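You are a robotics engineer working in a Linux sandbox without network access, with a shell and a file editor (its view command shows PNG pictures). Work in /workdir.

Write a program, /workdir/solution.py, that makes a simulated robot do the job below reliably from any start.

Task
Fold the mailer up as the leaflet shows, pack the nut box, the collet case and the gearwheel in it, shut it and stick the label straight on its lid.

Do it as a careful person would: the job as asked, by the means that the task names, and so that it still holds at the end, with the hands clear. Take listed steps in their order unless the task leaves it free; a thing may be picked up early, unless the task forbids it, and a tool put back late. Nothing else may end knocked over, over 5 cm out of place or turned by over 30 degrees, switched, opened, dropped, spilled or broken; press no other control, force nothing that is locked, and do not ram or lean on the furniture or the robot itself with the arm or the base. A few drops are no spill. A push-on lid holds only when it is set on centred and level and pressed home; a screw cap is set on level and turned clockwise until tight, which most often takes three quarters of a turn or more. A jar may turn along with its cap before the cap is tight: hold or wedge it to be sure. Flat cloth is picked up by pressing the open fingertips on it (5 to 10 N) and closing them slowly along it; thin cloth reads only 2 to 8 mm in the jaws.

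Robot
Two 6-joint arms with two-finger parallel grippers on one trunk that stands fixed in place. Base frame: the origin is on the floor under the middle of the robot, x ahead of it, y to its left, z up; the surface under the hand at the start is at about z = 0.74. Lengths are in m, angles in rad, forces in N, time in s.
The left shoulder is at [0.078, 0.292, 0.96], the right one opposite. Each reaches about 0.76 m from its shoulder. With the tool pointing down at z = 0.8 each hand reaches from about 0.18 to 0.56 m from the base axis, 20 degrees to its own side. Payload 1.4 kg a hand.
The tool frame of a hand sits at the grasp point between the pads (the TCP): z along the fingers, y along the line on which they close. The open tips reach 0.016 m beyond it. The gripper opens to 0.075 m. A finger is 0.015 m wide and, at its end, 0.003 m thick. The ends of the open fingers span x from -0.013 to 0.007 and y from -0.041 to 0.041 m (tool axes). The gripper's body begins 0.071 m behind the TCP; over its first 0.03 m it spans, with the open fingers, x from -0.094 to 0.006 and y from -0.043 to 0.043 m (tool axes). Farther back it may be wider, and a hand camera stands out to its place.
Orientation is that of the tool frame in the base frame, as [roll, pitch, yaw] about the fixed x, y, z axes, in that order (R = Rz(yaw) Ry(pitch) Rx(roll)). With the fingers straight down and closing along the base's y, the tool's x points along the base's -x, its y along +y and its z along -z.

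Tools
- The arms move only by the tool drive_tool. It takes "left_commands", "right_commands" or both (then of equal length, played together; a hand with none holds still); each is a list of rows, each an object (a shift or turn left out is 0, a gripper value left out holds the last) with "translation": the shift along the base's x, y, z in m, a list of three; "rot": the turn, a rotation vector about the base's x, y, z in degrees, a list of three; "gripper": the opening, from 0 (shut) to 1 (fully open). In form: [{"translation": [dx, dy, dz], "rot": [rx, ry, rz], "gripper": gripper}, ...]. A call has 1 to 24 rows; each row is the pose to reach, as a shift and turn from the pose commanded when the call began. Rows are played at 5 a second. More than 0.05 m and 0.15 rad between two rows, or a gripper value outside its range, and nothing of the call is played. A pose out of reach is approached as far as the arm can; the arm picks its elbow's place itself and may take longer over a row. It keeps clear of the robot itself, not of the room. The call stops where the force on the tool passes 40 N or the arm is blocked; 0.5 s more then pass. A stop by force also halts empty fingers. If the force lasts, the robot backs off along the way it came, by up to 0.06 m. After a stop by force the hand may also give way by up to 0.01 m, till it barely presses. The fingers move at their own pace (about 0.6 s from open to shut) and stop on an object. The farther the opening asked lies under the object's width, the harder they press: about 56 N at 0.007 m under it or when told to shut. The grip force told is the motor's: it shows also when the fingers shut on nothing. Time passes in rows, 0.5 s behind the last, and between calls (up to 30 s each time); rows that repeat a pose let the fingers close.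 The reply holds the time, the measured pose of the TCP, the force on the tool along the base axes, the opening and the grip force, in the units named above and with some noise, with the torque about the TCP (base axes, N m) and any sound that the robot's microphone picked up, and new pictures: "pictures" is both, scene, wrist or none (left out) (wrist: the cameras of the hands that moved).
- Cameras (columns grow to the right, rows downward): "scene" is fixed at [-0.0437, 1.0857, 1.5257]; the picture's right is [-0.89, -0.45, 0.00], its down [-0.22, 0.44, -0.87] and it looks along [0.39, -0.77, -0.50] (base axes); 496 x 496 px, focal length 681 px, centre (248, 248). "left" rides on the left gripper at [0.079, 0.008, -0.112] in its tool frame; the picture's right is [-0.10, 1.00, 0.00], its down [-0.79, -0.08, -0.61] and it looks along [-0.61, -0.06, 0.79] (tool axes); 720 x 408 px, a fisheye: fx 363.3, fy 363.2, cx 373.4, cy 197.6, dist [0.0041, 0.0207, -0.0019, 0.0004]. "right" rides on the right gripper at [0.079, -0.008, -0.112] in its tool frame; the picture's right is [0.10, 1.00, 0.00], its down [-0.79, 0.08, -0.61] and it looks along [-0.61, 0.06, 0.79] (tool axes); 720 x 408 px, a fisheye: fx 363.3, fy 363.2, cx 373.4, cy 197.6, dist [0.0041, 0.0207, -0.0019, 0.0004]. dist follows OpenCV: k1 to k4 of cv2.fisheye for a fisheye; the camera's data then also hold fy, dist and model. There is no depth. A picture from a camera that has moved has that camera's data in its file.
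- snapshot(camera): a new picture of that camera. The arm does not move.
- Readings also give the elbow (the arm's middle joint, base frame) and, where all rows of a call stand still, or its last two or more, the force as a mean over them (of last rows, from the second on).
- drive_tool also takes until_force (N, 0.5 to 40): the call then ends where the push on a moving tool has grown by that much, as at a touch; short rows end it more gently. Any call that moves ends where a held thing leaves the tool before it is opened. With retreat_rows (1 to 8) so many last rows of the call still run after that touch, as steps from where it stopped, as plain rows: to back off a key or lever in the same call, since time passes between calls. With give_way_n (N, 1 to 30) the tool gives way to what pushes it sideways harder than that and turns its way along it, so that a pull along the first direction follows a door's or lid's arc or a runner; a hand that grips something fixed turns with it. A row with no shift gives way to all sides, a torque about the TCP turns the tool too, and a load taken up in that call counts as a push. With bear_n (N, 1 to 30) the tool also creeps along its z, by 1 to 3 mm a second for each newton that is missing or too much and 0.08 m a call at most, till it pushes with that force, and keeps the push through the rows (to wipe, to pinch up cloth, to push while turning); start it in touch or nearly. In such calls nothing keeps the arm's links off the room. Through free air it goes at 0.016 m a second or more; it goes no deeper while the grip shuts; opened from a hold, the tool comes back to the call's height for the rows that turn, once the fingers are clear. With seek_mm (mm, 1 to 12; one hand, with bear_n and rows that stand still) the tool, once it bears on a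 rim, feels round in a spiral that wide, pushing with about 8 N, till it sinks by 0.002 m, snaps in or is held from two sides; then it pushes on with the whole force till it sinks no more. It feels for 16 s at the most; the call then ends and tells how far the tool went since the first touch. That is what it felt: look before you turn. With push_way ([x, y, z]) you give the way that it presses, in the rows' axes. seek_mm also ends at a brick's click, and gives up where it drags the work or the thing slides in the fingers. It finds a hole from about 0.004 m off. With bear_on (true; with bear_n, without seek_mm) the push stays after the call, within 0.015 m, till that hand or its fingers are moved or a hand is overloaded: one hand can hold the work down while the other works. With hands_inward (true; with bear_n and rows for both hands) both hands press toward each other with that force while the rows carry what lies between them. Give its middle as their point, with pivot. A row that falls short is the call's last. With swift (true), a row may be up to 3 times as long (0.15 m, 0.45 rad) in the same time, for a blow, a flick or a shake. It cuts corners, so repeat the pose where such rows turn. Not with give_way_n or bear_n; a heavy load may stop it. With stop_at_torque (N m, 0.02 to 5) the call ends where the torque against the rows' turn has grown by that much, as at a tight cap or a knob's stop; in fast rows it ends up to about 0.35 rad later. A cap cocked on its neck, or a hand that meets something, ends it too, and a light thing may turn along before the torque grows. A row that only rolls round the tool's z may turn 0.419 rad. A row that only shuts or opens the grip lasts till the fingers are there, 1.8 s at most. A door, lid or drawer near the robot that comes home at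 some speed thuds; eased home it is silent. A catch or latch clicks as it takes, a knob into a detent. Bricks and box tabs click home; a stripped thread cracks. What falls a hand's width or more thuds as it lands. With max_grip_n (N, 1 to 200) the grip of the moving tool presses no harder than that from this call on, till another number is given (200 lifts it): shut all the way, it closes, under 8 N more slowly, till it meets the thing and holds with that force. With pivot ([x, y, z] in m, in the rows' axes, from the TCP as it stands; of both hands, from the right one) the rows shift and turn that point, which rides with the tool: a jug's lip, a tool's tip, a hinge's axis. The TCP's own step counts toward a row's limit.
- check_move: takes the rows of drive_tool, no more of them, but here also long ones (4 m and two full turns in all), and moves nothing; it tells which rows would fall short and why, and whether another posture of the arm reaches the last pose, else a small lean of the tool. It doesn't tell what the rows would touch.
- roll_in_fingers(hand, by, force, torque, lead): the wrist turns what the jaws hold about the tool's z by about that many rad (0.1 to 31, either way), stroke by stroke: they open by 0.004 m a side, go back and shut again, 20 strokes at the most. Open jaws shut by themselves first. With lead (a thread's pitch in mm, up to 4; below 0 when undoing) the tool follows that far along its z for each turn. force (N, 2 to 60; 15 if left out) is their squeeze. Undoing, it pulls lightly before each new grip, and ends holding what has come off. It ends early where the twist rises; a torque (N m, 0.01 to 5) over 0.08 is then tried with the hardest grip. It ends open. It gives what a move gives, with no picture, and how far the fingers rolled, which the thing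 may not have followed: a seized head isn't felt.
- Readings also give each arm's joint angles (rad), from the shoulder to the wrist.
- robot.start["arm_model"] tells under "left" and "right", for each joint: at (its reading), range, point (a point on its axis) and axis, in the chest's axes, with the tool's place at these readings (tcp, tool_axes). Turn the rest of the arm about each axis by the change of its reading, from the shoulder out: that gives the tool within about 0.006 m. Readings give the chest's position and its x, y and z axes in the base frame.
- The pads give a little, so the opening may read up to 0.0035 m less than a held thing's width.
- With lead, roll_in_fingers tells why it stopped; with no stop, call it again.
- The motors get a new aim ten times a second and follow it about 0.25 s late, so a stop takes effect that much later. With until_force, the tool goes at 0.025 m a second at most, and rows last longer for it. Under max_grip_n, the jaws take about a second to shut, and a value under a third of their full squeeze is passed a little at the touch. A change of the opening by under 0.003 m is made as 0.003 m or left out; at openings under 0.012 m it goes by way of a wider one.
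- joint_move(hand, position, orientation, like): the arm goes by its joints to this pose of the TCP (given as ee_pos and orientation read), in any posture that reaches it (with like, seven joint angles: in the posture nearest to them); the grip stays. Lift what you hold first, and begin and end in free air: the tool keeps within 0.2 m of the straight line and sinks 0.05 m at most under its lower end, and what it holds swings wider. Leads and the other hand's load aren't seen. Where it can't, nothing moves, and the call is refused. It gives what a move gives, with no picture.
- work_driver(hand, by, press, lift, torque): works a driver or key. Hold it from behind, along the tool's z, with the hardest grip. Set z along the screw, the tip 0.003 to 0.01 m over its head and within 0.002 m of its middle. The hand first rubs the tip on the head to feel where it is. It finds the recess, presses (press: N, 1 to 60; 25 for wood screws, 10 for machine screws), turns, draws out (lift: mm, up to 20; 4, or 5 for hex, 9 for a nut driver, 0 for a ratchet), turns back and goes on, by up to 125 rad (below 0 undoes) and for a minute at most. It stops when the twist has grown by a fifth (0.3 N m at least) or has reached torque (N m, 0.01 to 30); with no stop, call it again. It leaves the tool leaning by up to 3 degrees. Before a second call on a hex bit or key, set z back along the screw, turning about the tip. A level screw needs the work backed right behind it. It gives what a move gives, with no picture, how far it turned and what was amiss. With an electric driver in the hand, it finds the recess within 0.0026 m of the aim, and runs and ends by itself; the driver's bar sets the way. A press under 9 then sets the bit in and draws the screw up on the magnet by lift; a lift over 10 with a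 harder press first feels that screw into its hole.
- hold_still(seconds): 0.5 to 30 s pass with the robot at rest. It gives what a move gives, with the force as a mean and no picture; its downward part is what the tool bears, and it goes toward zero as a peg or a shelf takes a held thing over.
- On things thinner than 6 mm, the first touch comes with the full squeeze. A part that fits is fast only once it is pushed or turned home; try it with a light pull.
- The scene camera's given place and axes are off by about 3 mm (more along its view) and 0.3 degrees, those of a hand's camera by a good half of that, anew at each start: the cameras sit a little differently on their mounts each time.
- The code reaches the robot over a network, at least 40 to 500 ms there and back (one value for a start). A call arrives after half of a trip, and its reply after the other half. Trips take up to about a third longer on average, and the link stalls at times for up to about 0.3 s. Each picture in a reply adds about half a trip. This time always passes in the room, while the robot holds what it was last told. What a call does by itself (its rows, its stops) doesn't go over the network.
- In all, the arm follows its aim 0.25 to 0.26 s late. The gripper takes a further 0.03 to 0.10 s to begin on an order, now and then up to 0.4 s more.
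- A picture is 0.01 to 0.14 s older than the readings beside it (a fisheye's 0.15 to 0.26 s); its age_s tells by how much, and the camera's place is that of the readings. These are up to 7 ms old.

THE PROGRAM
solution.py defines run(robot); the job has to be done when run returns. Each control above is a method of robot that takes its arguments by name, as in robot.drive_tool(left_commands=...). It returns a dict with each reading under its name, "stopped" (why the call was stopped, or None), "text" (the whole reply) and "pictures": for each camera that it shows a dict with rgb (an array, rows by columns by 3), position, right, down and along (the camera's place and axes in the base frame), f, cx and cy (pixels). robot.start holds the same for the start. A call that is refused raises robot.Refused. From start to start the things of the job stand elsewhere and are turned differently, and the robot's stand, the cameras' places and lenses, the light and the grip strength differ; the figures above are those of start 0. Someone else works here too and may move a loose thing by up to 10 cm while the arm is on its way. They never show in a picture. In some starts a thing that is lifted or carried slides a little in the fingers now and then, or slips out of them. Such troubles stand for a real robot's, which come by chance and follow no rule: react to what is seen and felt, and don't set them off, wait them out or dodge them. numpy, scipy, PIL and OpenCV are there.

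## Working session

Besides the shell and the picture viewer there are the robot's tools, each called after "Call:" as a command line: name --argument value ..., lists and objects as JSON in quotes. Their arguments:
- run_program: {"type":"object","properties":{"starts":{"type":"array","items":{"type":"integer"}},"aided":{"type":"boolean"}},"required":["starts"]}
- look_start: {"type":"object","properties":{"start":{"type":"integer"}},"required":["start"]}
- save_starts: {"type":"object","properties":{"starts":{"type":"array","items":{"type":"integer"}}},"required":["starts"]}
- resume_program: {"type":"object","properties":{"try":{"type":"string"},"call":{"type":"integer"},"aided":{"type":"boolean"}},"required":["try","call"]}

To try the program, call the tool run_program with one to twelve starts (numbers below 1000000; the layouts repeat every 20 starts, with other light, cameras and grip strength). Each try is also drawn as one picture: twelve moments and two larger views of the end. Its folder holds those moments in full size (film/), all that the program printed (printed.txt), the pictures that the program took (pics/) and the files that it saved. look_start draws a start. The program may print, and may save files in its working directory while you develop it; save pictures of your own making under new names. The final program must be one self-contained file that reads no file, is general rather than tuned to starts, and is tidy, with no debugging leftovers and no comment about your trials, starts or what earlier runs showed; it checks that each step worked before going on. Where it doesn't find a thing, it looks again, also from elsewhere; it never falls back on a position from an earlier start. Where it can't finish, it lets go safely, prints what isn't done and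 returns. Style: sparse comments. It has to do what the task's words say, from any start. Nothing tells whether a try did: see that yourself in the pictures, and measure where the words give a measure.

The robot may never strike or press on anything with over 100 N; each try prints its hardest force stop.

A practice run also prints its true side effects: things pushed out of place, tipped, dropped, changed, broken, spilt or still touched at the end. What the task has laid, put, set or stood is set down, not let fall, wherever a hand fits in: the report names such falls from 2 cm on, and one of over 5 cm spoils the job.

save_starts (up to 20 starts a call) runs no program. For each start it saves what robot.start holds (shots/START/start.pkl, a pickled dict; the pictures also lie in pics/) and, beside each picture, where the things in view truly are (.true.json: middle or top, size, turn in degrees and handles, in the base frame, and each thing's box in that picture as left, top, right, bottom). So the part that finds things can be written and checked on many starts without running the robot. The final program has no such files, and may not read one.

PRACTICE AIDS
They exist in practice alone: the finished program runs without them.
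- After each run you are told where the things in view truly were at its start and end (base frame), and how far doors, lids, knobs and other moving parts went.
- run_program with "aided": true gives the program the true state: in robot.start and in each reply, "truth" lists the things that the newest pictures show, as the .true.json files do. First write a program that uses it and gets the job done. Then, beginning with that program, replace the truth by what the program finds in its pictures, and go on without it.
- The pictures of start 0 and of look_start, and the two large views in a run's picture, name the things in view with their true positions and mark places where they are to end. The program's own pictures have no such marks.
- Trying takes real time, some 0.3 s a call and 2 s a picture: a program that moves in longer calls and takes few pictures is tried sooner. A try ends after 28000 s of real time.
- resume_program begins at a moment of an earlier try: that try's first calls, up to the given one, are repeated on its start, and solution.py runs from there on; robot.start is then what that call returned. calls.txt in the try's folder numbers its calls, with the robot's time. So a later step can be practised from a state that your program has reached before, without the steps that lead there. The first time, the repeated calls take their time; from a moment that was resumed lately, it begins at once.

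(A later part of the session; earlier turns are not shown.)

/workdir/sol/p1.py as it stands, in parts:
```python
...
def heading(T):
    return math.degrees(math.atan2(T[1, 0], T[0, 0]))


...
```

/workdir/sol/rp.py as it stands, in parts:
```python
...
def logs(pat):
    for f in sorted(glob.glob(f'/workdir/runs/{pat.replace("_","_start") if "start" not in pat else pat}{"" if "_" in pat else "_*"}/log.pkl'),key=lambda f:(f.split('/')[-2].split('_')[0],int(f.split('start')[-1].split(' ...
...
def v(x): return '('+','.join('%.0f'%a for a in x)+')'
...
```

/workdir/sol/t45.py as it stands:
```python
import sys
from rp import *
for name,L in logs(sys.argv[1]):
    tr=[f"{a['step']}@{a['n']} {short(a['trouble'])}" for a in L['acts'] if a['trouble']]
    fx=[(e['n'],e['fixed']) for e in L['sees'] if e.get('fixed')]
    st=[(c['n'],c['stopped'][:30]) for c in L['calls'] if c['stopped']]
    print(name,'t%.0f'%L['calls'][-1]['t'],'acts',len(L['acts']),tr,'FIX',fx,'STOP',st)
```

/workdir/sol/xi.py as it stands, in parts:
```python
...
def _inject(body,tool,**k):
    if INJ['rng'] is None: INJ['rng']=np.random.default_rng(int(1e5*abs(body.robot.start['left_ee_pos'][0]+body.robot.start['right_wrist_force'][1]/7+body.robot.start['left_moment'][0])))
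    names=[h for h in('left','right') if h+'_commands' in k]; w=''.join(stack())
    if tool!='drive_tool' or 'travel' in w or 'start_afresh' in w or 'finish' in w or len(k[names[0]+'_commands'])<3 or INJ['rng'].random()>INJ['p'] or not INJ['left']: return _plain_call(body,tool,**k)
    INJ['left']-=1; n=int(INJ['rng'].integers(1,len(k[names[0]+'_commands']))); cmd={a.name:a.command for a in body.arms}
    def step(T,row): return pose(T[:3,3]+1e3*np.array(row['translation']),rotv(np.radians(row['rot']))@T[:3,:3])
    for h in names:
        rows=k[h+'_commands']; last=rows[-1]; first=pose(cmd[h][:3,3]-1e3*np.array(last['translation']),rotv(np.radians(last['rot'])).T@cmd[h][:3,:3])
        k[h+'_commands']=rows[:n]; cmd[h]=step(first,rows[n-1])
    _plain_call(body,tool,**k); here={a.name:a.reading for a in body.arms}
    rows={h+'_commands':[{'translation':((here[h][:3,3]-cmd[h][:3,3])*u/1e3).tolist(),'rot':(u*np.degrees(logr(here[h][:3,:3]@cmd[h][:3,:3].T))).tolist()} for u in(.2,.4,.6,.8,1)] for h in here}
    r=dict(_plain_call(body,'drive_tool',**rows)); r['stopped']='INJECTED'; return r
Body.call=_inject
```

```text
truly, parts that move: mailer front wall turns from 90 (shut) to 0 (open) degrees: 0 at the start, 0 to 137.4 on the way, 82.2 at the end; mailer left inner wall turns from 90 (shut) to 0 (open) degrees: -0 at the start, -0 to 1.7 on the way, 1.4 at the end; mailer right front ear turns from 90 (shut) to 0 (open) degrees: -0 at the start, -5.1 to 136.1 on the way, 80 at the end; mailer left front ear turns from 90 (shut) to 0 (open) degrees: -0 at the start, -5.2 to 35.8 on the way, 25.1 at the end; mailer left wall top turns from 90 (shut) to 0 (open) degrees: -0 at the start, -0.1 to 1.9 on the way, 1.4 at the end; mailer right outer wall turns from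 90 (shut) to 0 (open) degrees: -0 at the start, -0 to 90.4 on the way, 50.1 at the end; mailer left outer wall turns from 90 (shut) to 0 (open) degrees: -0 at the start, -4.1 to 2.2 on the way, -3.5 at the end; mailer back wall turns from 90 (shut) to 0 (open) degrees: -0 at the start, -0 to 145.8 on the way, 88 at the end
NOT DONE folding the right side t2031 troubles 13

start 206: the program ran to its end; ended at 2034 s after 772 calls; force stops 0; side effects: none; picture: runs/132_start206/film.png
truly, at the start (base frame, m): mailer middle [0.452, -0.025, 0.741], turned -99.0 degrees; nut box middle [0.472, 0.337, 0.748], turned 110.0 degrees; mailer inside top [0.456, -0.025, 0.743], turned -99.0 degrees; collet case middle [0.377, 0.195, 0.748], turned -77.0 degrees; gearwheel middle [0.388, 0.279, 0.748], turned 157.0 degrees; label middle [0.61, -0.28, 0.806], turned -90.0 degrees; motor module middle [0.29, -0.581, 0.766], turned -90.0 degrees; red gear guard middle [0.39, -0.585, 0.765], turned -90.0 degrees; mailer left front ear middle [0.386, 0.089, 0.741], turned to -0.0 degrees (shut 90.0, open 0.0); headstock middle [0.319, -0.675, 0.776], turned -90.0 degrees; mailer left inner wall middle [0.481, 0.16, 0.741], turned to -0.0 degrees (shut 90.0, open 0.0); mailer left wall top middle [0.475, 0.125, 0.741], turned to -0.0 degrees (shut 90.0, open 0.0); mailer left outer wall middle [0.47, 0.09, 0.741], turned to -0.0 degrees (shut 90.0, open 0.0); mailer front wall middle [0.369, -0.012, 0.741], turned to 0.0 degrees (shut 90.0, open 0.0); mailer right inner wall middle [0.423, -0.209, 0.741], turned to -0.0 degrees (shut 90.0, open 0.0); spindle gear middle [0.5, -0.643, 0.767], turned 0.0 degrees
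truly, at the end (base frame, m): mailer middle [0.467, -0.083, 0.742], turned -82.0 degrees; nut box middle [0.472, 0.337, 0.748], turned 110.0 degrees; mailer inside top [0.471, -0.083, 0.743], turned -82.0 degrees; collet case middle [0.326, 0.337, 0.748], turned -69.0 degrees; gearwheel middle [0.388, 0.279, 0.748], turned 157.0 degrees; label middle [0.61, -0.28, 0.806], turned -90.0 degrees; mailer left front ear middle [0.384, 0.009, 0.767], turned to 0.6 degrees (shut 90.0, open 0.0); mailer left inner wall middle [0.442, 0.102, 0.742], turned to 0.0 degrees (shut 90.0, open 0.0); mailer left wall top middle [0.447, 0.067, 0.742], turned to 0.1 degrees (shut 90.0, open 0.0); mailer left outer wall middle [0.451, 0.032, 0.742], turned to 0.2 degrees (shut 90.0, open 0.0); mailer left back ear middle [0.535, 0.029, 0.742], turned to 1.4 degrees (shut 90.0, open 0.0); mailer front wall middle [0.397, -0.092, 0.768], turned to 54.7 degrees (shut 90.0, open 0.0); mailer left lid wing middle [0.619, 0.034, 0.742], turned to 1.4 degrees (shut 90.0, open 0.0); mailer back wall middle [0.55, -0.072, 0.742], turned to 0.1 degrees (shut 90.0, open 0.0); mailer right front ear middle [0.421, -0.189, 0.774], turned to 34.7 degrees (shut 90.0, open 0.0); mailer right inner wall middle [0.491, -0.268, 0.742], turned to 0.0 degrees (shut 90.0, open 0.0)
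truly, parts that move: mailer left front ear turns from 90 (shut) to 0 (open) degrees: -0 at the start, -0.8 to 1.6 on the way, 0.6 at the end; mailer left inner wall turns from 90 (shut) to 0 (open) degrees: -0 at the start, -0 to 0.1 on the way, 0 at the end; mailer left wall top turns from 90 (shut) to 0 (open) degrees: -0 at the start, -0 to 0.1 on the way, 0.1 at the end; mailer left outer wall turns from 90 (shut) to 0 (open) degrees: -0 at the start, -0 to 0.9 on the way, 0.2 at the end; mailer front wall turns from 90 (shut) to 0 (open) degrees: 0 at the start, -0.1 to 94.7 on the way, 54.7 at the end; mailer right inner wall turns from 90 (shut) to 0 (open) degrees: -0 at the start, -0 to -0 on the way, 0 at the end; mailer right wall top turns from 90 (shut) to 0 (open) degrees: -0 at the start, -0 to 0.3 on the way, 0.3 at the end; mailer right outer wall turns from 90 (shut) to 0 (open) degrees: -0 at the start, -0.2 to 0.2 on the way, -0 at the end
NOT DONE raising the front wall t2034 troubles 8

start 207: the program ran to its end; ended at 2212 s after 847 calls; force stops 0; side effects: none; picture: runs/132_start207/film.png
truly, at the start (base frame, m): mailer middle [0.36, -0.036, 0.741], turned -87.0 degrees; nut box middle [0.326, 0.28, 0.748], turned -58.0 degrees; mailer inside top [0.364, -0.035, 0.743], turned -87.0 degrees; collet case middle [0.344, 0.466, 0.748], turned -45.0 degrees; gearwheel middle [0.241, 0.193, 0.748], turned -93.0 degrees; label middle [0.46, -0.23, 0.806], turned -90.0 degrees; mailer front wall middle [0.276, -0.04, 0.741], turned to 0.0 degrees (shut 90.0, open 0.0); mailer right front ear middle [0.283, -0.142, 0.741], turned to -0.0 degrees (shut 90.0, open 0.0); mailer left front ear middle [0.272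, 0.063, 0.741], turned to -0.0 degrees (shut 90.0, open 0.0); mailer right outer wall middle [0.366, -0.151, 0.741], turned to -0.0 degrees (shut 90.0, open 0.0); mailer left outer wall middle [0.354, 0.08, 0.741], turned to -0.0 degrees (shut 90.0, open 0.0); mailer right wall top middle [0.367, -0.187, 0.741], turned to -0.0 degrees (shut 90.0, open 0.0); mailer left inner wall middle [0.351, 0.151, 0.741], turned to -0.0 degrees (shut 90.0, open 0.0); mailer back wall middle [0.444, -0.031, 0.741], turned to -0.0 degrees (shut 90.0, open 0.0); mailer left wall top middle [0.352, 0.116, 0.741], turned to -0.0 degrees (shut 90.0, open 0.0); mailer right inner wall middle [0.369, -0.222, 0.741], turned to -0.0 degrees (shut 90.0, open 0.0)
truly, at the end (base frame, m): label middle [0.384, -0.062, 0.806], turned -89.0 degrees; mailer left wall top middle [0.383, 0.014, 0.807], turned to 88.2 degrees (shut 90.0, open 0.0); mailer right wall top middle [0.387, -0.146, 0.807], turned to 88.8 degrees (shut 90.0, open 0.0); mailer left outer wall middle [0.383, 0.017, 0.774], turned to 89.6 degrees (shut 90.0, open 0.0); mailer right outer wall middle [0.387, -0.15, 0.774], turned to 89.6 degrees (shut 90.0, open 0.0); red gear guard middle [0.24, -0.535, 0.765], turned -90.0 degrees; mailer left inner wall middle [0.383, 0.01, 0.775], turned to 91.2 degrees (shut 90.0, open 0.0); mailer left lid wing middle [0.385, 0.005, 0.78], turned to 92.9 degrees (shut 90.0, open 0.0); mailer right lid wing middle [0.388, -0.138, 0.78], turned to 91.4 degrees (shut 90.0, open 0.0); mailer right inner wall middle [0.387, -0.143, 0.775], turned to 90.6 degrees (shut 90.0, open 0.0); leaflet middle [0.534, 0.355, 0.873], turned -90.0 degrees; mailer lid middle [0.385, -0.066, 0.804],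 turned to 91.5 degrees (shut 90.0, open 0.0); mailer front wall middle [0.333, -0.067, 0.774], turned to 89.2 degrees (shut 90.0, open 0.0); spindle gear middle [0.35, -0.593, 0.767], turned 0.0 degrees; mailer tuck flap middle [0.336, -0.067, 0.773], turned to 88.1 degrees (shut 90.0, open 0.0); motor module middle [0.14, -0.531, 0.766], turned -90.0 degrees
truly, parts that move: mailer front wall turns from 90 (shut) to 0 (open) degrees: 0 at the start, 0 to 140.2 on the way, 89.2 at the end; mailer right front ear turns from 90 (shut) to 0 (open) degrees: -0 at the start, -11.6 to 164.2 on the way, 89.5 at the end; mailer left front ear turns from 90 (shut) to 0 (open) degrees: -0 at the start, -11 to 140.1 on the way, 89.4 at the end; mailer right outer wall turns from 90 (shut) to 0 (open) degrees: -0 at the start, -0 to 90.4 on the way, 89.6 at the end; mailer left outer wall turns from 90 (shut) to 0 (open) degrees: -0 at the start, -0 to 90.4 on the way, 89.6 at the end; mailer right wall top turns from 90 (shut) to 0 (open) degrees: -0 at the start, -0 to 91.6 on the way, 88.8 at the end; mailer left inner wall turns from 90 (shut) to 0 (open) degrees: -0 at the start, -0 to 154.4 on the way, 91.2 at the end; mailer back wall turns from 90 (shut) to 0 (open) degrees: -0 at the start, -0 to 142.3 on the way, 91.2 at the end
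finished t2212 troubles 5

start 208: the program ran to its end; ended at 1979 s after 710 calls; force stops 0; side effects: none; picture: runs/132_start208/film.png
truly, at the start (base frame, m): mailer middle [0.376, -0.141, 0.741], turned -81.0 degrees; nut box middle [0.44, 0.167, 0.748], turned -107.0 degrees; mailer inside top [0.38, -0.14, 0.743], turned -81.0 degrees; collet case middle [0.338, 0.378, 0.748], turned -127.0 degrees; gearwheel middle [0.311, 0.197, 0.748], turned -37.0 degrees; label middle [0.51, -0.33, 0.806], turned -90.0 degrees; mailer front wall middle [0.293, -0.154, 0.741], turned to 0.0 degrees (shut 90.0, open 0.0); mailer left front ear middle [0.278, -0.053, 0.741], turned to -0.0 degrees (shut 90.0, open 0.0); mailer left inner wall middle [0.346, 0.043, 0.741], turned to -0.0 degrees (shut 90.0, open 0.0); mailer left outer wall middle [0.357, -0.026, 0.741], turned to -0.0 degrees (shut 90.0, open 0.0); mailer right front ear middle [0.31, -0.255, 0.741], turned to -0.0 degrees (shut 90.0, open 0.0); mailer left wall top middle [0.352, 0.009, 0.741], turned to -0.0 degrees (shut 90.0, open 0.0); mailer right outer wall middle [0.394, -0.255, 0.741], turned to -0.0 degrees (shut 90.0, open 0.0); mailer back wall middle [0.459, -0.128, 0.741], turned to -0.0 degrees (shut 90.0, open 0.0); mailer left back ear middle [0.441, -0.027, 0.741], turned to 0.0 degrees (shut 90.0, open 0.0); mailer right wall top middle [0.4, -0.291, 0.741], turned to -0.0 degrees (shut 90.0, open 0.0)
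truly, at the end (base frame, m): mailer middle [0.415, -0.175, 0.742], turned -79.0 degrees; nut box middle [0.442, 0.203, 0.748], turned -73.0 degrees; mailer inside top [0.419, -0.174, 0.743], turned -79.0 degrees; collet case middle [0.338, 0.378, 0.748], turned -127.0 degrees; gearwheel middle [0.292, 0.212, 0.748], turned -48.0 degrees; mailer left inner wall middle [0.379, 0.009, 0.742], turned to 0.0 degrees (shut 90.0, open 0.0); mailer left wall top middle [0.386, -0.026, 0.742], turned to 0.1 degrees (shut 90.0, open 0.0); mailer left outer wall middle [0.393, -0.061, 0.742], turned to 0.0 degrees (shut 90.0, open 0.0); mailer left front ear middle [0.315, -0.09, 0.746], turned to -0.2 degrees (shut 90.0, open 0.0); mailer left back ear middle [0.477, -0.058, 0.742], turned to 0.5 degrees (shut 90.0, open 0.0); mailer front wall middle [0.333, -0.191, 0.746], turned to 8.8 degrees (shut 90.0, open 0.0); mailer left lid wing middle [0.56, -0.049, 0.742], turned to 0.5 degrees (shut 90.0, open 0.0); mailer back wall middle [0.498, -0.159, 0.742], turned to -0.3 degrees (shut 90.0, open 0.0); mailer right front ear middle [0.355, -0.286, 0.76], turned to 37.0 degrees (shut 90.0, open 0.0); red gear guard middle [0.29, -0.635, 0.765], turned -90.0 degrees; mailer right inner wall middle [0.45, -0.358, 0.742], turned to 0.0 degrees (shut 90.0, open 0.0)
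truly, parts that move: mailer front wall turns from 90 (shut) to 0 (open) degrees: 0 at the start, 0 to 28.2 on the way, 8.8 at the end; mailer left front ear turns from 90 (shut) to 0 (open) degrees: -0 at the start, -0.7 to 2.7 on the way, -0.2 at the end; mailer left inner wall turns from 90 (shut) to 0 (open) degrees: -0 at the start, -0 to -0 on the way, 0 at the end; mailer left outer wall turns from 90 (shut) to 0 (open) degrees: -0 at the start, -0 to 0.5 on the way, 0 at the end; mailer right front ear turns from 90 (shut) to 0 (open) degrees: -0 at the start, -0 to 67.5 on the way, 37 at the end; mailer left wall top turns from 90 (shut) to 0 (open) degrees: -0 at the start, -0 to 0.1 on the way, 0.1 at the end; mailer right outer wall turns from 90 (shut) to 0 (open) degrees: -0 at the start, -0 to 0.1 on the way, 0 at the end; mailer back wall turns from 90 (shut) to 0 (open) degrees: -0 at the start, -0.3 to -0 on the way, -0.3 at the end
NOT DONE raising the front wall t1978 troubles 9

start 209: the program ran to its end; ended at 2411 s after 928 calls; force stops 0; side effects: none; picture: runs/132_start209/film.png
truly, at the start (base frame, m): mailer middle [0.379, -0.086, 0.741], turned -84.0 degrees; nut box middle [0.446, 0.284, 0.748], turned 22.0 degrees; mailer inside top [0.383, -0.086, 0.743], turned -84.0 degrees; collet case middle [0.367, 0.377, 0.748], turned -94.0 degrees; gearwheel middle [0.305, 0.219, 0.748], turned -131.0 degrees; label middle [0.56, -0.28, 0.806], turned -90.0 degrees; mailer front wall middle [0.296, -0.095, 0.741], turned to 0.0 degrees (shut 90.0, open 0.0); mailer left front ear middle [0.287, 0.007, 0.741], turned to -0.0 degrees (shut 90.0, open 0.0); mailer left inner wall middle [0.36, 0.1, 0.741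], turned to -0.0 degrees (shut 90.0, open 0.0); mailer right front ear middle [0.308, -0.197, 0.741], turned to -0.0 degrees (shut 90.0, open 0.0); mailer left wall top middle [0.364, 0.065, 0.741], turned to -0.0 degrees (shut 90.0, open 0.0); mailer left outer wall middle [0.367, 0.029, 0.741], turned to -0.0 degrees (shut 90.0, open 0.0); mailer right outer wall middle [0.392, -0.201, 0.741], turned to -0.0 degrees (shut 90.0, open 0.0); mailer right wall top middle [0.395, -0.237, 0.741], turned to -0.0 degrees (shut 90.0, open 0.0); mailer back wall middle [0.463, -0.077, 0.741], turned to -0.0 degrees (shut 90.0, open 0.0); mailer left back ear middle [0.451, 0.025, 0.741], turned to 0.0 degrees (shut 90.0, open 0.0)
truly, at the end (base frame, m): label middle [0.386, -0.063, 0.806], turned -88.0 degrees; mailer left wall top middle [0.385, 0.014, 0.807], turned to 89.0 degrees (shut 90.0, open 0.0); mailer right wall top middle [0.388, -0.146, 0.807], turned to 89.1 degrees (shut 90.0, open 0.0); mailer left outer wall middle [0.385, 0.018, 0.774], turned to 89.6 degrees (shut 90.0, open 0.0); mailer right outer wall middle [0.388, -0.149, 0.774], turned to 89.6 degrees (shut 90.0, open 0.0); mailer left inner wall middle [0.385, 0.011, 0.775], turned to 90.4 degrees (shut 90.0, open 0.0); mailer right lid wing middle [0.39, -0.138, 0.78], turned to 89.1 degrees (shut 90.0, open 0.0); mailer right inner wall middle [0.388, -0.142, 0.775], turned to 90.2 degrees (shut 90.0, open 0.0); red gear guard middle [0.34, -0.585, 0.765], turned -90.0 degrees; mailer lid middle [0.387, -0.066, 0.804], turned to 91.5 degrees (shut 90.0, open 0.0); motor module middle [0.24, -0.581, 0.766], turned -90.0 degrees; mailer front wall middle [0.335, -0.067, 0.774], turned to 89.2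 degrees (shut 90.0, open 0.0); mailer tuck flap middle [0.338, -0.067, 0.773], turned to 88.1 degrees (shut 90.0, open 0.0); mailer back wall middle [0.437, -0.065, 0.774], turned to 91.2 degrees (shut 90.0, open 0.0); leaflet middle [0.634, 0.295, 0.873], turned -92.0 degrees; headstock middle [0.269, -0.675, 0.776], turned -90.0 degrees
truly, parts that move: mailer front wall turns from 90 (shut) to 0 (open) degrees: 0 at the start, -0.1 to 134.7 on the way, 89.2 at the end; mailer left front ear turns from 90 (shut) to 0 (open) degrees: -0 at the start, -0.9 to 140.8 on the way, 89.4 at the end; mailer left inner wall turns from 90 (shut) to 0 (open) degrees: -0 at the start, -0 to 154.6 on the way, 90.4 at the end; mailer right front ear turns from 90 (shut) to 0 (open) degrees: -0 at the start, -0.4 to 135.3 on the way, 89.4 at the end; mailer left wall top turns from 90 (shut) to 0 (open) degrees: -0 at the start, -1.1 to 90.7 on the way, 89 at the end; mailer left outer wall turns from 90 (shut) to 0 (open) degrees: -0 at the start, -0 to 90.4 on the way, 89.6 at the end; mailer right outer wall turns from 90 (shut) to 0 (open) degrees: -0 at the start, -0.3 to 90.4 on the way, 89.6 at the end; mailer right wall top turns from 90 (shut) to 0 (open) degrees: -0 at the start, -0 to 91.6 on the way, 89.1 at the end
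finished t2411 troubles 6

start 210: the program ran to its end; ended at 2609 s after 957 calls; force stops 1, the hardest at 40 N; side effects: none; picture: runs/132_start210/film.png
truly, at the start (base frame, m): mailer middle [0.282, 0.015, 0.741], turned -116.0 degrees; nut box middle [0.24, 0.485, 0.748], turned -72.0 degrees; mailer inside top [0.286, 0.013, 0.743], turned -116.0 degrees; collet case middle [0.284, 0.281, 0.748], turned -121.0 degrees; gearwheel middle [0.379, 0.378, 0.748], turned 174.0 degrees; label middle [0.46, -0.23, 0.806], turned -90.0 degrees; mailer back wall middle [0.358, -0.023, 0.741], turned to -0.0 degrees (shut 90.0, open 0.0); mailer front wall middle [0.207, 0.052, 0.741], turned to 0.0 degrees (shut 90.0, open 0.0); mailer right outer wall middle [0.231, -0.089, 0.741], turned to -0.0 degrees (shut 90.0, open 0.0); mailer right back ear middle [0.311, -0.114, 0.741], turned to 0.0 degrees (shut 90.0, open 0.0); mailer right front ear middle [0.163, -0.041, 0.741], turned to -0.0 degrees (shut 90.0, open 0.0); mailer right wall top middle [0.215, -0.122, 0.741], turned to -0.0 degrees (shut 90.0, open 0.0); mailer left outer wall middle [0.333, 0.119, 0.741], turned to -0.0 degrees (shut 90.0, open 0.0); mailer left back ear middle [0.402, 0.07, 0.741], turned to 0.0 degrees (shut 90.0, open 0.0); mailer left front ear middle [0.254, 0.143, 0.741], turned to -0.0 degrees (shut 90.0, open 0.0); mailer left inner wall middle [0.365, 0.182, 0.741], turned to -0.0 degrees (shut 90.0, open 0.0)
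truly, at the end (base frame, m): label middle [0.391, -0.057, 0.806], turned -88.0 degrees; mailer left wall top middle [0.388, 0.019, 0.807], turned to 89.7 degrees (shut 90.0, open 0.0); mailer right wall top middle [0.393, -0.141, 0.807], turned to 88.9 degrees (shut 90.0, open 0.0); mailer left outer wall middle [0.388, 0.022, 0.774], turned to 89.6 degrees (shut 90.0, open 0.0); mailer right outer wall middle [0.393, -0.145, 0.774], turned to 89.6 degrees (shut 90.0, open 0.0); mailer left inner wall middle [0.388, 0.015, 0.775], turned to 89.7 degrees (shut 90.0, open 0.0); mailer left lid wing middle [0.39, 0.009, 0.78], turned to 95.0 degrees (shut 90.0, open 0.0); mailer right inner wall middle [0.393, -0.138, 0.775], turned to 90.4 degrees (shut 90.0, open 0.0); mailer right lid wing middle [0.395, -0.132, 0.78], turned to 93.6 degrees (shut 90.0, open 0.0); red gear guard middle [0.24, -0.535, 0.765], turned -90.0 degrees; leaflet middle [0.536, 0.361, 0.873], turned -88.0 degrees; mailer lid middle [0.391, -0.061, 0.804], turned to 91.5 degrees (shut 90.0, open 0.0); mailer front wall middle [0.339, -0.063, 0.774], turned to 89.2 degrees (shut 90.0, open 0.0); mailer tuck flap middle [0.342, -0.063, 0.773], turned to 88.1 degrees (shut 90.0, open 0.0); spindle gear middle [0.35, -0.593, 0.767], turned 0.0 degrees; motor module middle [0.14, -0.531, 0.766], turned -90.0 degrees
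truly, parts that move: mailer back wall turns from 90 (shut) to 0 (open) degrees: -0 at the start, -0 to 142.9 on the way, 91.2 at the end; mailer front wall turns from 90 (shut) to 0 (open) degrees: 0 at the start, 0 to 143.3 on the way, 89.2 at the end; mailer right outer wall turns from 90 (shut) to 0 (open) degrees: -0 at the start, -0 to 90.4 on the way, 89.6 at the end; mailer right back ear turns from 90 (shut) to 0 (open) degrees: 0 at the start, -0.6 to 148.1 on the way, 89.4 at the end; mailer right front ear turns from 90 (shut) to 0 (open) degrees: -0 at the start, -19.1 to 132.4 on the way, 89.4 at the end; mailer right wall top turns from 90 (shut) to 0 (open) degrees: -0 at the start, -0 to 92 on the way, 88.9 at the end; mailer left outer wall turns from 90 (shut) to 0 (open) degrees: -0 at the start, -0 to 90.4 on the way, 89.6 at the end; mailer left back ear turns from 90 (shut) to 0 (open) degrees: 0 at the start, -14 to 142.4 on the way, 89.4 at the end
finished t2608 troubles 7

start 211: the program ran to its end; ended at 1943 s after 722 calls; force stops 0; side effects: none; picture: runs/132_start211/film.png
truly, at the start (base frame, m): mailer middle [0.41, -0.096, 0.741], turned -97.0 degrees; nut box middle [0.317, 0.192, 0.748], turned -30.0 degrees; mailer inside top [0.414, -0.096, 0.743], turned -97.0 degrees; collet case middle [0.416, 0.358, 0.748], turned 88.0 degrees; gearwheel middle [0.32, 0.088, 0.748], turned -29.0 degrees; label middle [0.56, -0.33, 0.806], turned -90.0 degrees; mailer front wall middle [0.327, -0.086, 0.741], turned to 0.0 degrees (shut 90.0, open 0.0); mailer right front ear middle [0.316, -0.188, 0.741], turned to -0.0 degrees (shut 90.0, open 0.0); mailer right outer wall middle [0.397, -0.211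, 0.741], turned to -0.0 degrees (shut 90.0, open 0.0); mailer left front ear middle [0.34, 0.016, 0.741], turned to -0.0 degrees (shut 90.0, open 0.0); mailer right wall top middle [0.393, -0.246, 0.741], turned to -0.0 degrees (shut 90.0, open 0.0); mailer right inner wall middle [0.389, -0.281, 0.741], turned to -0.0 degrees (shut 90.0, open 0.0); mailer left outer wall middle [0.424, 0.02, 0.741], turned to -0.0 degrees (shut 90.0, open 0.0); mailer back wall middle [0.494, -0.105, 0.741], turned to -0.0 degrees (shut 90.0, open 0.0); mailer right back ear middle [0.48, -0.207, 0.741], turned to 0.0 degrees (shut 90.0, open 0.0); mailer left inner wall middle [0.432, 0.09, 0.741], turned to -0.0 degrees (shut 90.0, open 0.0)
truly, at the end (base frame, m): mailer middle [0.369, -0.147, 0.742], turned -96.0 degrees; nut box middle [0.307, 0.23, 0.748], turned -69.0 degrees; mailer inside top [0.373, -0.148, 0.743], turned -96.0 degrees; collet case middle [0.416, 0.358, 0.748], turned 88.0 degrees; gearwheel middle [0.385, 0.207, 0.748], turned -39.0 degrees; label middle [0.56, -0.33, 0.806], turned -90.0 degrees; mailer left inner wall middle [0.389, 0.038, 0.742], turned to 0.0 degrees (shut 90.0, open 0.0); mailer left wall top middle [0.385, 0.004, 0.742], turned to 0.0 degrees (shut 90.0, open 0.0); mailer left front ear middle [0.305, -0.038, 0.762], turned to -0.9 degrees (shut 90.0, open 0.0); mailer left outer wall middle [0.381, -0.032, 0.742], turned to 0.2 degrees (shut 90.0, open 0.0); mailer left back ear middle [0.462, -0.054, 0.742], turned to 1.1 degrees (shut 90.0, open 0.0); mailer front wall middle [0.294, -0.14, 0.763], turned to 42.3 degrees (shut 90.0, open 0.0); mailer right inner wall middle [0.349, -0.333, 0.742], turned to -0.0 degrees (shut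 90.0, open 0.0); mailer left lid wing middle [0.544, -0.07, 0.742], turned to 0.7 degrees (shut 90.0, open 0.0); mailer back wall middle [0.453, -0.156, 0.742], turned to -0.7 degrees (shut 90.0, open 0.0); mailer right front ear middle [0.294, -0.238, 0.773], turned to 37.8 degrees (shut 90.0, open 0.0)
truly, parts that move: mailer front wall turns from 90 (shut) to 0 (open) degrees: 0 at the start, 0 to 95.4 on the way, 42.3 at the end; mailer right front ear turns from 90 (shut) to 0 (open) degrees: -0 at the start, -0 to 68.2 on the way, 37.8 at the end; mailer right outer wall turns from 90 (shut) to 0 (open) degrees: -0 at the start, -0.1 to 0.8 on the way, 0.2 at the end; mailer left front ear turns from 90 (shut) to 0 (open) degrees: -0 at the start, -3.1 to 1.5 on the way, -0.9 at the end; mailer right wall top turns from 90 (shut) to 0 (open) degrees: -0 at the start, -0 to 0.5 on the way, 0.3 at the end; mailer right inner wall turns from 90 (shut) to 0 (open) degrees: -0 at the start, -0 to -0 on the way, -0 at the end; mailer left outer wall turns from 90 (shut) to 0 (open) degrees: -0 at the start, -0 to 1.5 on the way, 0.2 at the end; mailer back wall turns from 90 (shut) to 0 (open) degrees: -0 at the start, -0.7 to -0 on the way, -0.7 at the end
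NOT DONE raising the front wall t1942 troubles 9
```

```bash
cd /workdir/sol; export OMP_NUM_THREADS=1 OPENBLAS_NUM_THREADS=1; python3 rp.py 132_206 a; python3 rp.py 132_208 a; python3 rp.py 132_211 a; python3 rp.py 132_205 a 6 6; python3 rp.py 132_203 a 13 18; python3 t45.py 132 | grep -v "206\|208\|211\|205\|203" | sed 's/FIX.*//; s/INJECTED//g'
```

```text
== 132_start206 NOT DONE raising the front wall t2034
0@0  | 1@20  | 2@33 Rfe6^23 !!INJECTED @raise_front:1569.pry:1164 n69 | 2@84 front8^23 Rfe27^46 | 2@172  | 2@252 Rfe33 !!the mailer cannot be brought to its place @raise_front:1563.bring_to:1478 n327 | 2@333  !!the mailer cannot be brought to its place @raise_front:1563.bring_to:1478 n396 | 2@402  !!the mailer cannot be brought to its place @raise_front:1563.bring_to:1478 n470 | 2@476  !!the mailer cannot be brought to its place @raise_front:1563.bring_to:1478 n543 | 2@549  !!INJECTED @slide:1532.both:1503 n599 | 2@613  !!the mailer cannot be brought to its place @raise_front:1563.bring_to:1478 n681 | 2@687 front55^95 !!INJECTED @raise_front:1577.push_front:1603 n759
== 132_start208 NOT DONE raising the front wall t1978
0@0  | 1@18  | 1@31  | 2@45 Rfe11^26 !!INJECTED @raise_front:1569.pry:1167 n69 | 2@84  !!INJECTED @slide:1532.both:1503 n126 | 2@139 front11^28 Rfe27^58 | 2@213 Rfe20 !!INJECTED @slide:1523.both:1503 n239 | 2@252 Rfe32 !!the mailer cannot be brought to its place @raise_front:1563.bring_to:1478 n323 | 2@329 Rfe37 !!the mailer cannot be brought to its place @raise_front:1563.bring_to:1478 n399 | 2@405  !!the mailer cannot be brought to its place @raise_front:1563.bring_to:1478 n475 | 2@481  !!the mailer cannot be brought to its place @raise_front:1563.bring_to:1478 n551 | 2@557  !!the mailer cannot be brought to its place @raise_front:1563.bring_to:1478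 n628 | 2@634  !!the mailer cannot be brought to its place @raise_front:1563.bring_to:1478 n704
== 132_start211 NOT DONE raising the front wall t1942
0@0  | 1@18  | 1@31  !!INJECTED @park:1453.pick:1414 n39 | 1@54  | 2@67 Rfe8^25 !!INJECTED @raise_front:1569.pry:1164 n89 | 2@104  !!INJECTED @raise_front:1566.press:1114 n169 | 2@181 front10^26 Rfe27^61 | 2@270 front55^95 | 2@349 front43 !!INJECTED @slide:1525.both:1503 n362 | 2@376 Rfe35 !!the mailer cannot be brought to its place @raise_front:1563.bring_to:1478 n448 | 2@454  !!the mailer cannot be brought to its place @raise_front:1563.bring_to:1478 n526 | 2@532  !!the mailer cannot be brought to its place @raise_front:1563.bring_to:1478 n601 | 2@607  !!the mailer cannot be brought to its place @raise_front:1563.bring_to:1478 n678 | 2@684 Rfe38^46 !!INJECTED @slide:1531.both:1503 n709
== 132_start205 NOT DONE folding the right side t2031
6@228 front82 back86 | 6@242 Rfe80 Rt15 Ri43 | 6@259 Rt19 Ri154 | 6@277 Ro60 Rt9 Ri92 | 6@291 Rfe90 Ro90 | 6@305 Rfe80^90 Ro52^90 Lo-4 Rt27^60 Rbe84 Ri86^127 Rw6^14 Lbe-3 !!INJECTED @fold_side:1762.latch:1795 n316 | 6@351 back89 !!the tab does not click home @fold_side:1762.latch:1815 n378 | 6@407 Lfe26 back79 !!the left hand has missed the card @hold_front:1548.pinch:1120 n411 | 6@438  !!the left hand has missed the card @hold_front:1548.pinch:1120 n443 | 6@470  !!the left hand has missed the card @hold_front:1548.pinch:1120 n475 | 6@502  !!the left hand has missed the card @hold_front:1548.pinch:1120 n507 | 6@534  !!the left hand has missed the card @hold_front:1548.pinch:1120 n539 | 6@564  !!left hand out of reach, ..ody; short by 0.004 m and 0.0 rad) @hold_front:1546.travel:1012 n567 | 6@595 back88 !!left hand out of reach, ..y; short by 0.012 m and 0.105 rad) @hold_front:1546.travel:1012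 n599 | 6@634  !!left hand out of reach, ..y; short by 0.009 m and 0.052 rad) @hold_front:1546.travel:1012 n638 | 6@673  !!left hand out of reach, ..y; short by 0.004 m and 0.035 rad) @hold_front:1546.travel:1012 n676 | 6@699  !!left hand out of reach, ..y; short by 0.003 m and 0.035 rad) @hold_front:1546.travel:1012 n701 | 6@725  !!left hand out of reach, ..y; short by 0.003 m and 0.105 rad) @hold_front:1546.travel:1012 n727
== 132_start203 NOT DONE shutting the lid t1876
13@555  !!INJECTED @fold_flap:1870 n562 | 13@574 flap72^123 | 14@602 Lw94^161 | 15@629 Rw91^154 | 16@658  !!INJECTED @shut_lid:1914.tuck:1938 n667 | 16@679 lid44^63 flap67 !!INJECTED @shut_lid:1914.tuck:1952 n693 | 16@707 lid38^67 flap90 | 16@731 lid39^67 flap85
132_start200 t2144 acts 38 ['2@19  @slide:1532.both:1503 n60', '2@101  @press:1107.release:1082 n103', '3@133  @bring_to:1476.release:1084 n145', '6@307  @swing:1191.follow:1142 n320', '6@386  @fold_side:1761.roll_over:1785 n391'] 
132_start201 t2535 acts 42 ['1@20 the nut box is not in the fingers @pick:1415.check_grip:1419 n28', '11@567 the collet case is not in the fingers @pick:1415.check_grip:1419 n578', '14@668  @hold_front:1548.pinch:1118 n675', '15@745  @fold_in:1202.follow:1142 n766', '15@781  @fold_in:1202.follow:1142 n797', '17@865  @smooth_label:2024.press_lid:1963 n917'] 
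132_start202 t2259 acts 37 ['2@96 stopped in row 7 (right ..; the commanded pose is now the me @raise_front:1577.push_front:1597 n105'] 
132_start204 t2502 acts 45 ['2@78  @raise_front:1571.press:1114 n85', '6@352  @fold_side:1762.latch:1804 n368', '6@422 the inner wall does not go down @fold_side:1761.roll_over:1787 n429', '9@532  @fold_side:1746.pry:1161 n537', '9@552  @fold_side:1736.hold_for:1687 n558', '9@598  @bring_to:1469.release:1084 n601', '9@614  @hold_for:1688.pinch:1118 n634'] 
132_start207 t2212 acts 40 ['3@99  @bring_to:1476.release:1084 n111', '6@318 the inner wall does not go down @fold_side:1761.roll_over:1787 n325', '7@368  @fold_ear:1713 n395', '11@570  @pack:1834.pick:1409 n578', '14@666  @fold_wing:1889.hold_front:1551 n674'] 
132_start209 t2411 acts 43 ['5@214  @fold_ear:1717 n222', '6@274  @fold_side:1746.pry:1161 n278', '6@383 the tab does not click home @fold_side:1762.latch:1815 n417', '6@432  @hold_for:1681.press:1113 n436', '15@745  @fold_wing:1887.release:1084 n748', '16@783  @shut_lid:1914.tuck:1947 n797'] 
132_start210 t2608 acts 42 ['6@253  @fold_side:1746.pry:1161 n257', '6@311  @fold_side:1753.swing:1187 n317', '6@380 stopped in row 7 (left h.. the commanded pose is now the mea @fold_side:1762.latch:1804 n395', '10@584 right hand out of reach,..ure; short by 0.0 m and 0.052 rad) @pack:1821.release:1084 n586', '11@641  @pack:1835.put_in:1841 n656', '11@675 the collet case has been moved @pack:1834.pick:1407 n688', '17@859  @smooth_label:2024.press_lid:1957 n905'] 
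```

```bash
cd /workdir/sol; export OMP_NUM_THREADS=1 OPENBLAS_NUM_THREADS=1; python3 rp.py '12[1259]' a 2 2 | grep -v "^==" | sed 's/2@[0-9]* //g; s/Lfe-[0-9]* //g' | awk '{printf "%s ;; ", $0}' | cut -c1-5000; echo; python3 rp.py 132_206 S 60 330 | cut -c1-1500
```

```text
Rfe12^27 front12^30 | Rfe-11 front87^146 Lfe-12 ;; Rfe9^23 front10^27 | Rfe-6 front85^143 ;; Rfe11^26 front11^28 | Rfe-5 front85^143 Lfe-8 ;; front11^28 Rfe9^24 | front83^140 Rfe-1 ;; Rfe9^24 front10^26 | Rfe-8 front86^144 Lfe-10 ;; Rfe10^25 front13^32 | Rfe-3^11 front85^142 ;; front10^27 Rfe9^25 | front85^143 Rfe-4 Lfe-7 ;; front12^30 Rfe10^26 | front82^138 Rfe-1 ;; Rfe9^24 front10^26 | Rfe2 front80^136 ;; front10^27 Rfe9^23 | front85^142 Rfe-3 ;; Rfe10^26 front11^29 | Rfe0 front82^138 ;; front12^29 Rfe27 | front85^143 Rfe-5 ;; front8^24 Rfe8^23 | front85^143 Rfe-5 Lfe-6 ;; Rfe10^27 front11^29 | Rfe-4 front85^143 Lfe-7 ;; front11^29 Rfe26 | front86^144 Rfe-7 Lfe-9 ;; Rfe8^23 front10^28 | Rfe-1 front82^139 ;; front9^25 Rfe9^23 | front83^140 Rfe-1 ;; front11^28 Rfe10^26 | front85^142 Rfe-3 ;; front10^27 Rfe9^25 | front84^142 Rfe-3 Lfe-4 ;; front10^28 Rfe10^26 | front84^141 Rfe-1 ;; front10^26 Rfe9^24 | front85^144 Rfe-7 Lfe-9 ;;  !!the mailer cannot be brought to its place @raise_front:1508.bring_to:1444 n107 | Rfe9^24 front11^29 | Rfe-1 front83^140 ;; front12^30 Rfe12^29 | front86^145 Rfe-10 Lfe-12 ;; front11^29 Rfe9^24 | front85^143 Rfe-6 Lfe-8 ;; front12^30 Rfe10^26 | front86^144 Rfe-7 Lfe-9 ;; front9^26 Rfe12^29 | front85^142 Rfe-2 Lfe-6 ;; front10^27 Rfe9^24 | front83^140 Rfe-1 ;; front8^25 Rfe8^22 | front85^142 Rfe-4 ;; front10^28 Rfe12^28 | front80^135 Rfe5 ;; front11^29 Rfe9^24 | front84^142 Rfe-2 ;; front10^27 Rfe10^25 | front85^142 Rfe-3 Lfe-6 ;; Rfe9^24 front10^26 | Rfe-3 front84^142 Lfe-4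 ;; Rfe9^24 front12^30 | Rfe-5 front85^143 Lfe-8 ;; Rfe9^24 front10^27 | Rfe-1 front84^142 ;; front10^27 Rfe30 | front81^137 Rfe1 ;; front11^29 Rfe10^26 | front80^135 Rfe5 ;; Rfe9^22 front10^26 | Rfe-10 front86^145 Lfe-11 ;; Rfe11^26 front11^29 | Rfe-1 front83^140 ;; front11^28 Rfe10^25 | front84^142 Rfe-1 ;; Rfe9^23 front12^29 | Rfe-6 front85^143 ;; front9^25 Rfe9^24 | front85^143 Rfe-4 ;; Rfe10^25 front12^30 | Rfe-4 front85^143 ;; front10^28 Rfe9^24 | front86^144 Rfe-8 Lfe-10 ;; front10^28 Rfe22 | front61^104 Rfe8 | front46 Rfe-8 | front86^144 Lfe-11 ;; front11^28 Rfe10^25 | front86^144 Rfe-9 ;; Rfe8^22 front9^25 |  |  | Rfe-7 front86^144 ;; front11^28 Rfe10^26 | front84^142 Rfe-1 ;; front10^26 Rfe9^24 | front85^142 Rfe-3 Lfe-5 ;; 

== 132_start206 NOT DONE raising the front wall t2034
67 n81r 0.92 (-2,-6,-1) ; n84l 0.88 (-3,-7,-1) ; n99r 0.93 (-4,-6,-1) ; n114r 0.93 (-3,-8,-1) ; n129r 0.93 (-3,-7,-1) ; n144r 0.94 (-3,-8,-0) ; n172r 0.88 (-2,-7,-1) Rfe 9/27; n190r 0.92 (-3,-7,-1) Rfe 9/28; n205r 0.93 (-4,-6,-1) Rfe 9/28; n220r 0.92 (-3,-7,-1) Rfe 9/23; n235r 0.92 (-4,-6,-0) Rfe 9/28; n252r 0.91 (-2,-5,-1) ; n271r 0.92 (-4,-6,-1) Rfe 25/32; n286r 0.92 (-4,-5,-1) Rfe 26/33; n300r 0.93 (-3,-5,-1) Rfe 26/33; n314r 0.92 (-4,-5,-0) Rfe 26/33; n327r 0.92 (-3,-5,-1) Rfe 26/33; n330r 0.90 (-3,-3,-1) 
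```

```bash
cd /workdir/sol; export OMP_NUM_THREADS=1 OPENBLAS_NUM_THREADS=1; python3 rp.py 132_206 c 84 100 | cut -c1-200; python3 rp.py 132_206 c 272 286 | cut -c1-200; python3 - <<'E'
from rp import *
for n,L in logs('132_206'): print([(e['n'],v([*e['frame'][:2,3],heading(e['frame'])])) for e in L['sees'] if 20<e['n']<400], L['last']['job']['bench'][:2,3])
E
```

```text
== 132_start206 NOT DONE raising the front wall t2034
84 196 snap:1022._inject:2142 snap M(2,6,1,0) Rfe6 
85 200 travel:1012._inject:2142  l(-137,270,234) lag(-1,1,0) z233.7 f(0,0,0) o0  
86 206 travel:1012._inject:2142  l(-85,137,35) lag(-4,-18,-24) z59.2 f(0,0,0) o56  
87 207 travel:1012._inject:2142  l(-85,137,35) lag(-2,-2,-3) z37.6 f(0,0,0) o56  
88 212 travel:1012._inject:2142  r(-85,-137,35) lag(-4,48,-52) z86.7 f(0,0,0) o56  
89 215 travel:1012._inject:2142  r(-85,-137,35) lag(-0,0,-1) z35.6 f(0,0,0) o56  
90 216 slide:1522._inject:2142  l(-85,137,6) lag(-1,-2,-3) z8.6 f(0,0,0) o56 r(-85,-137,6) lag(-1,2,0) z5.6 f(0,0,0) o56  
91 218 slide:1523._inject:2142  l(-85,137,0) lag(1,-2,-1) z1.0 f(0,0,-4) o56 r(-85,-137,0) lag(1,2,-1) z0.5 f(0,0,-4) o56  
92 220 slide:1525._inject:2142  l(-85,128,1) lag(0,3,-1) z1.6 f(0,-4,-3) o56 r(-85,-128,1) lag(2,-0,-1) z1.5 f(-0,4,-3) o56  
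93 221 slide:1529._inject:2142  l(-92,119,1) lag(-6,-4,-1) z1.5 f(-0,-4,-2) o56 r(-93,-137,1) lag(-6,-8,-0) z0.9 f(0,4,-2) o56  
94 222 slide:1531._inject:2142  l(-92,119,1) lag(-6,-5,-1) z1.7 f(0,0,0) o56 r(-93,-137,1) lag(-5,-3,-1) z1.2 f(0,0,0) o56  
95 224 slide:1532._inject:2142  l(-92,131,41) lag(2,-1,3) z38.2 f(0,0,0) o56 r(-93,-149,41) lag(3,-0,3) z37.1 f(0,0,0) o56  
96 229 travel:1012._inject:2142  l(-130,298,234) lag(-12,18,23) z211.4 f(0,0,0) o0  
97 231 travel:1012._inject:2142  l(-130,298,234) lag(-0,0,2) z232.3 f(0,0,0) o0  
98 235 travel:1012._inject:2142  r(-50,-130,172) lag(1,-0,3) z168.5 f(0,0,0) o0  
99 235 snap:1022._inject:2142 snap M(11,12,2,0) Rfe7 
100 239 travel:1012._inject:2142  r(-142,-267,234) lag(-0,-1,2) z232.3 f(0,0,0) o0  
== 132_start206 NOT DONE raising the front wall t2034
272 676 travel:1012._inject:2142  r(-149,-263,234) lag(1,-0,-0) z234.0 f(0,0,0) o0  
273 682 travel:1012._inject:2142  l(-85,141,35) lag(-4,-19,-25) z60.4 f(0,0,0) o56  
274 683 travel:1012._inject:2142  l(-85,141,35) lag(-1,0,-1) z36.3 f(0,0,0) o56  
275 688 travel:1012._inject:2142  r(-85,-141,35) lag(-2,47,-53) z88.4 f(0,0,0) o56  
276 691 travel:1012._inject:2142  r(-85,-141,35) lag(-1,0,-2) z36.5 f(0,0,0) o56  
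277 692 slide:1522._inject:2142  l(-85,141,6) lag(-1,0,-0) z6.4 f(0,0,0) o56 r(-85,-141,6) lag(-1,1,-1) z7.3 f(0,0,0) o56  
278 694 slide:1523._inject:2142  l(-85,141,0) lag(-1,-2,-1) z1.0 f(0,0,-4) o56 r(-85,-141,0) lag(1,1,-1) z0.7 f(0,0,-4) o56  
279 696 slide:1525._inject:2142  l(-85,128,1) lag(-1,7,-1) z1.8 f(-0,-5,-3) o56 r(-85,-128,1) lag(2,-12,-0) z1.1 f(0,5,-3) o56  
280 698 slide:1529._inject:2142  l(-86,144,1) lag(-4,24,-1) z2.0 f(-0,-4,-2) o56 r(-97,-111,1) lag(-6,-14,-1) z1.4 f(0,4,-2) o56  
281 700 slide:1531._inject:2142  l(-86,144,1) lag(-4,7,-1) z1.7 f(0,0,0) o56 r(-97,-111,1) lag(-1,-3,-0) z0.8 f(0,0,0) o56  
282 701 slide:1532._inject:2142  l(-86,156,41) lag(2,1,2) z39.1 f(0,0,0) o56 r(-97,-123,41) lag(3,-2,1) z39.6 f(0,0,0) o56  
283 706 travel:1012._inject:2142  l(-130,298,234) lag(-12,18,22) z212.1 f(0,0,0) o0  
284 708 travel:1012._inject:2142  l(-130,298,234) lag(-1,1,2) z232.1 f(0,0,0) o0  
285 712 travel:1012._inject:2142  r(-50,-130,172) lag(1,0,1) z170.8 f(0,0,0) o0  
286 712 snap:1022._inject:2142 snap M(8,-7,2,0) Rfe33 front9 
[(48, '(440,-62,0)'), (81, '(442,-60,0)'), (84, '(441,-61,0)'), (99, '(440,-64,1)'), (114, '(440,-66,1)'), (129, '(440,-67,1)'), (144, '(442,-72,2)'), (172, '(443,-71,1)'), (190, '(445,-78,2)'), (205, '(441,-79,1)'), (220, '(441,-79,1)'), (235, '(439,-78,1)'), (252, '(450,-81,6)'), (271, '(440,-83,2)'), (286, '(437,-82,1)'), (300, '(440,-89,2)'), (314, '(445,-99,4)'), (327, '(450,-110,5)'), (330, '(450,-108,5)'), (333, '(449,-109,5)'), (345, '(452,-119,5)'), (357, '(456,-127,7)'), (369, '(461,-135,8)'), (381, '(466,-143,9)'), (396, '(438,-81,2)'), (399, '(440,-81,2)')] [ 599.3 -284.3]
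```

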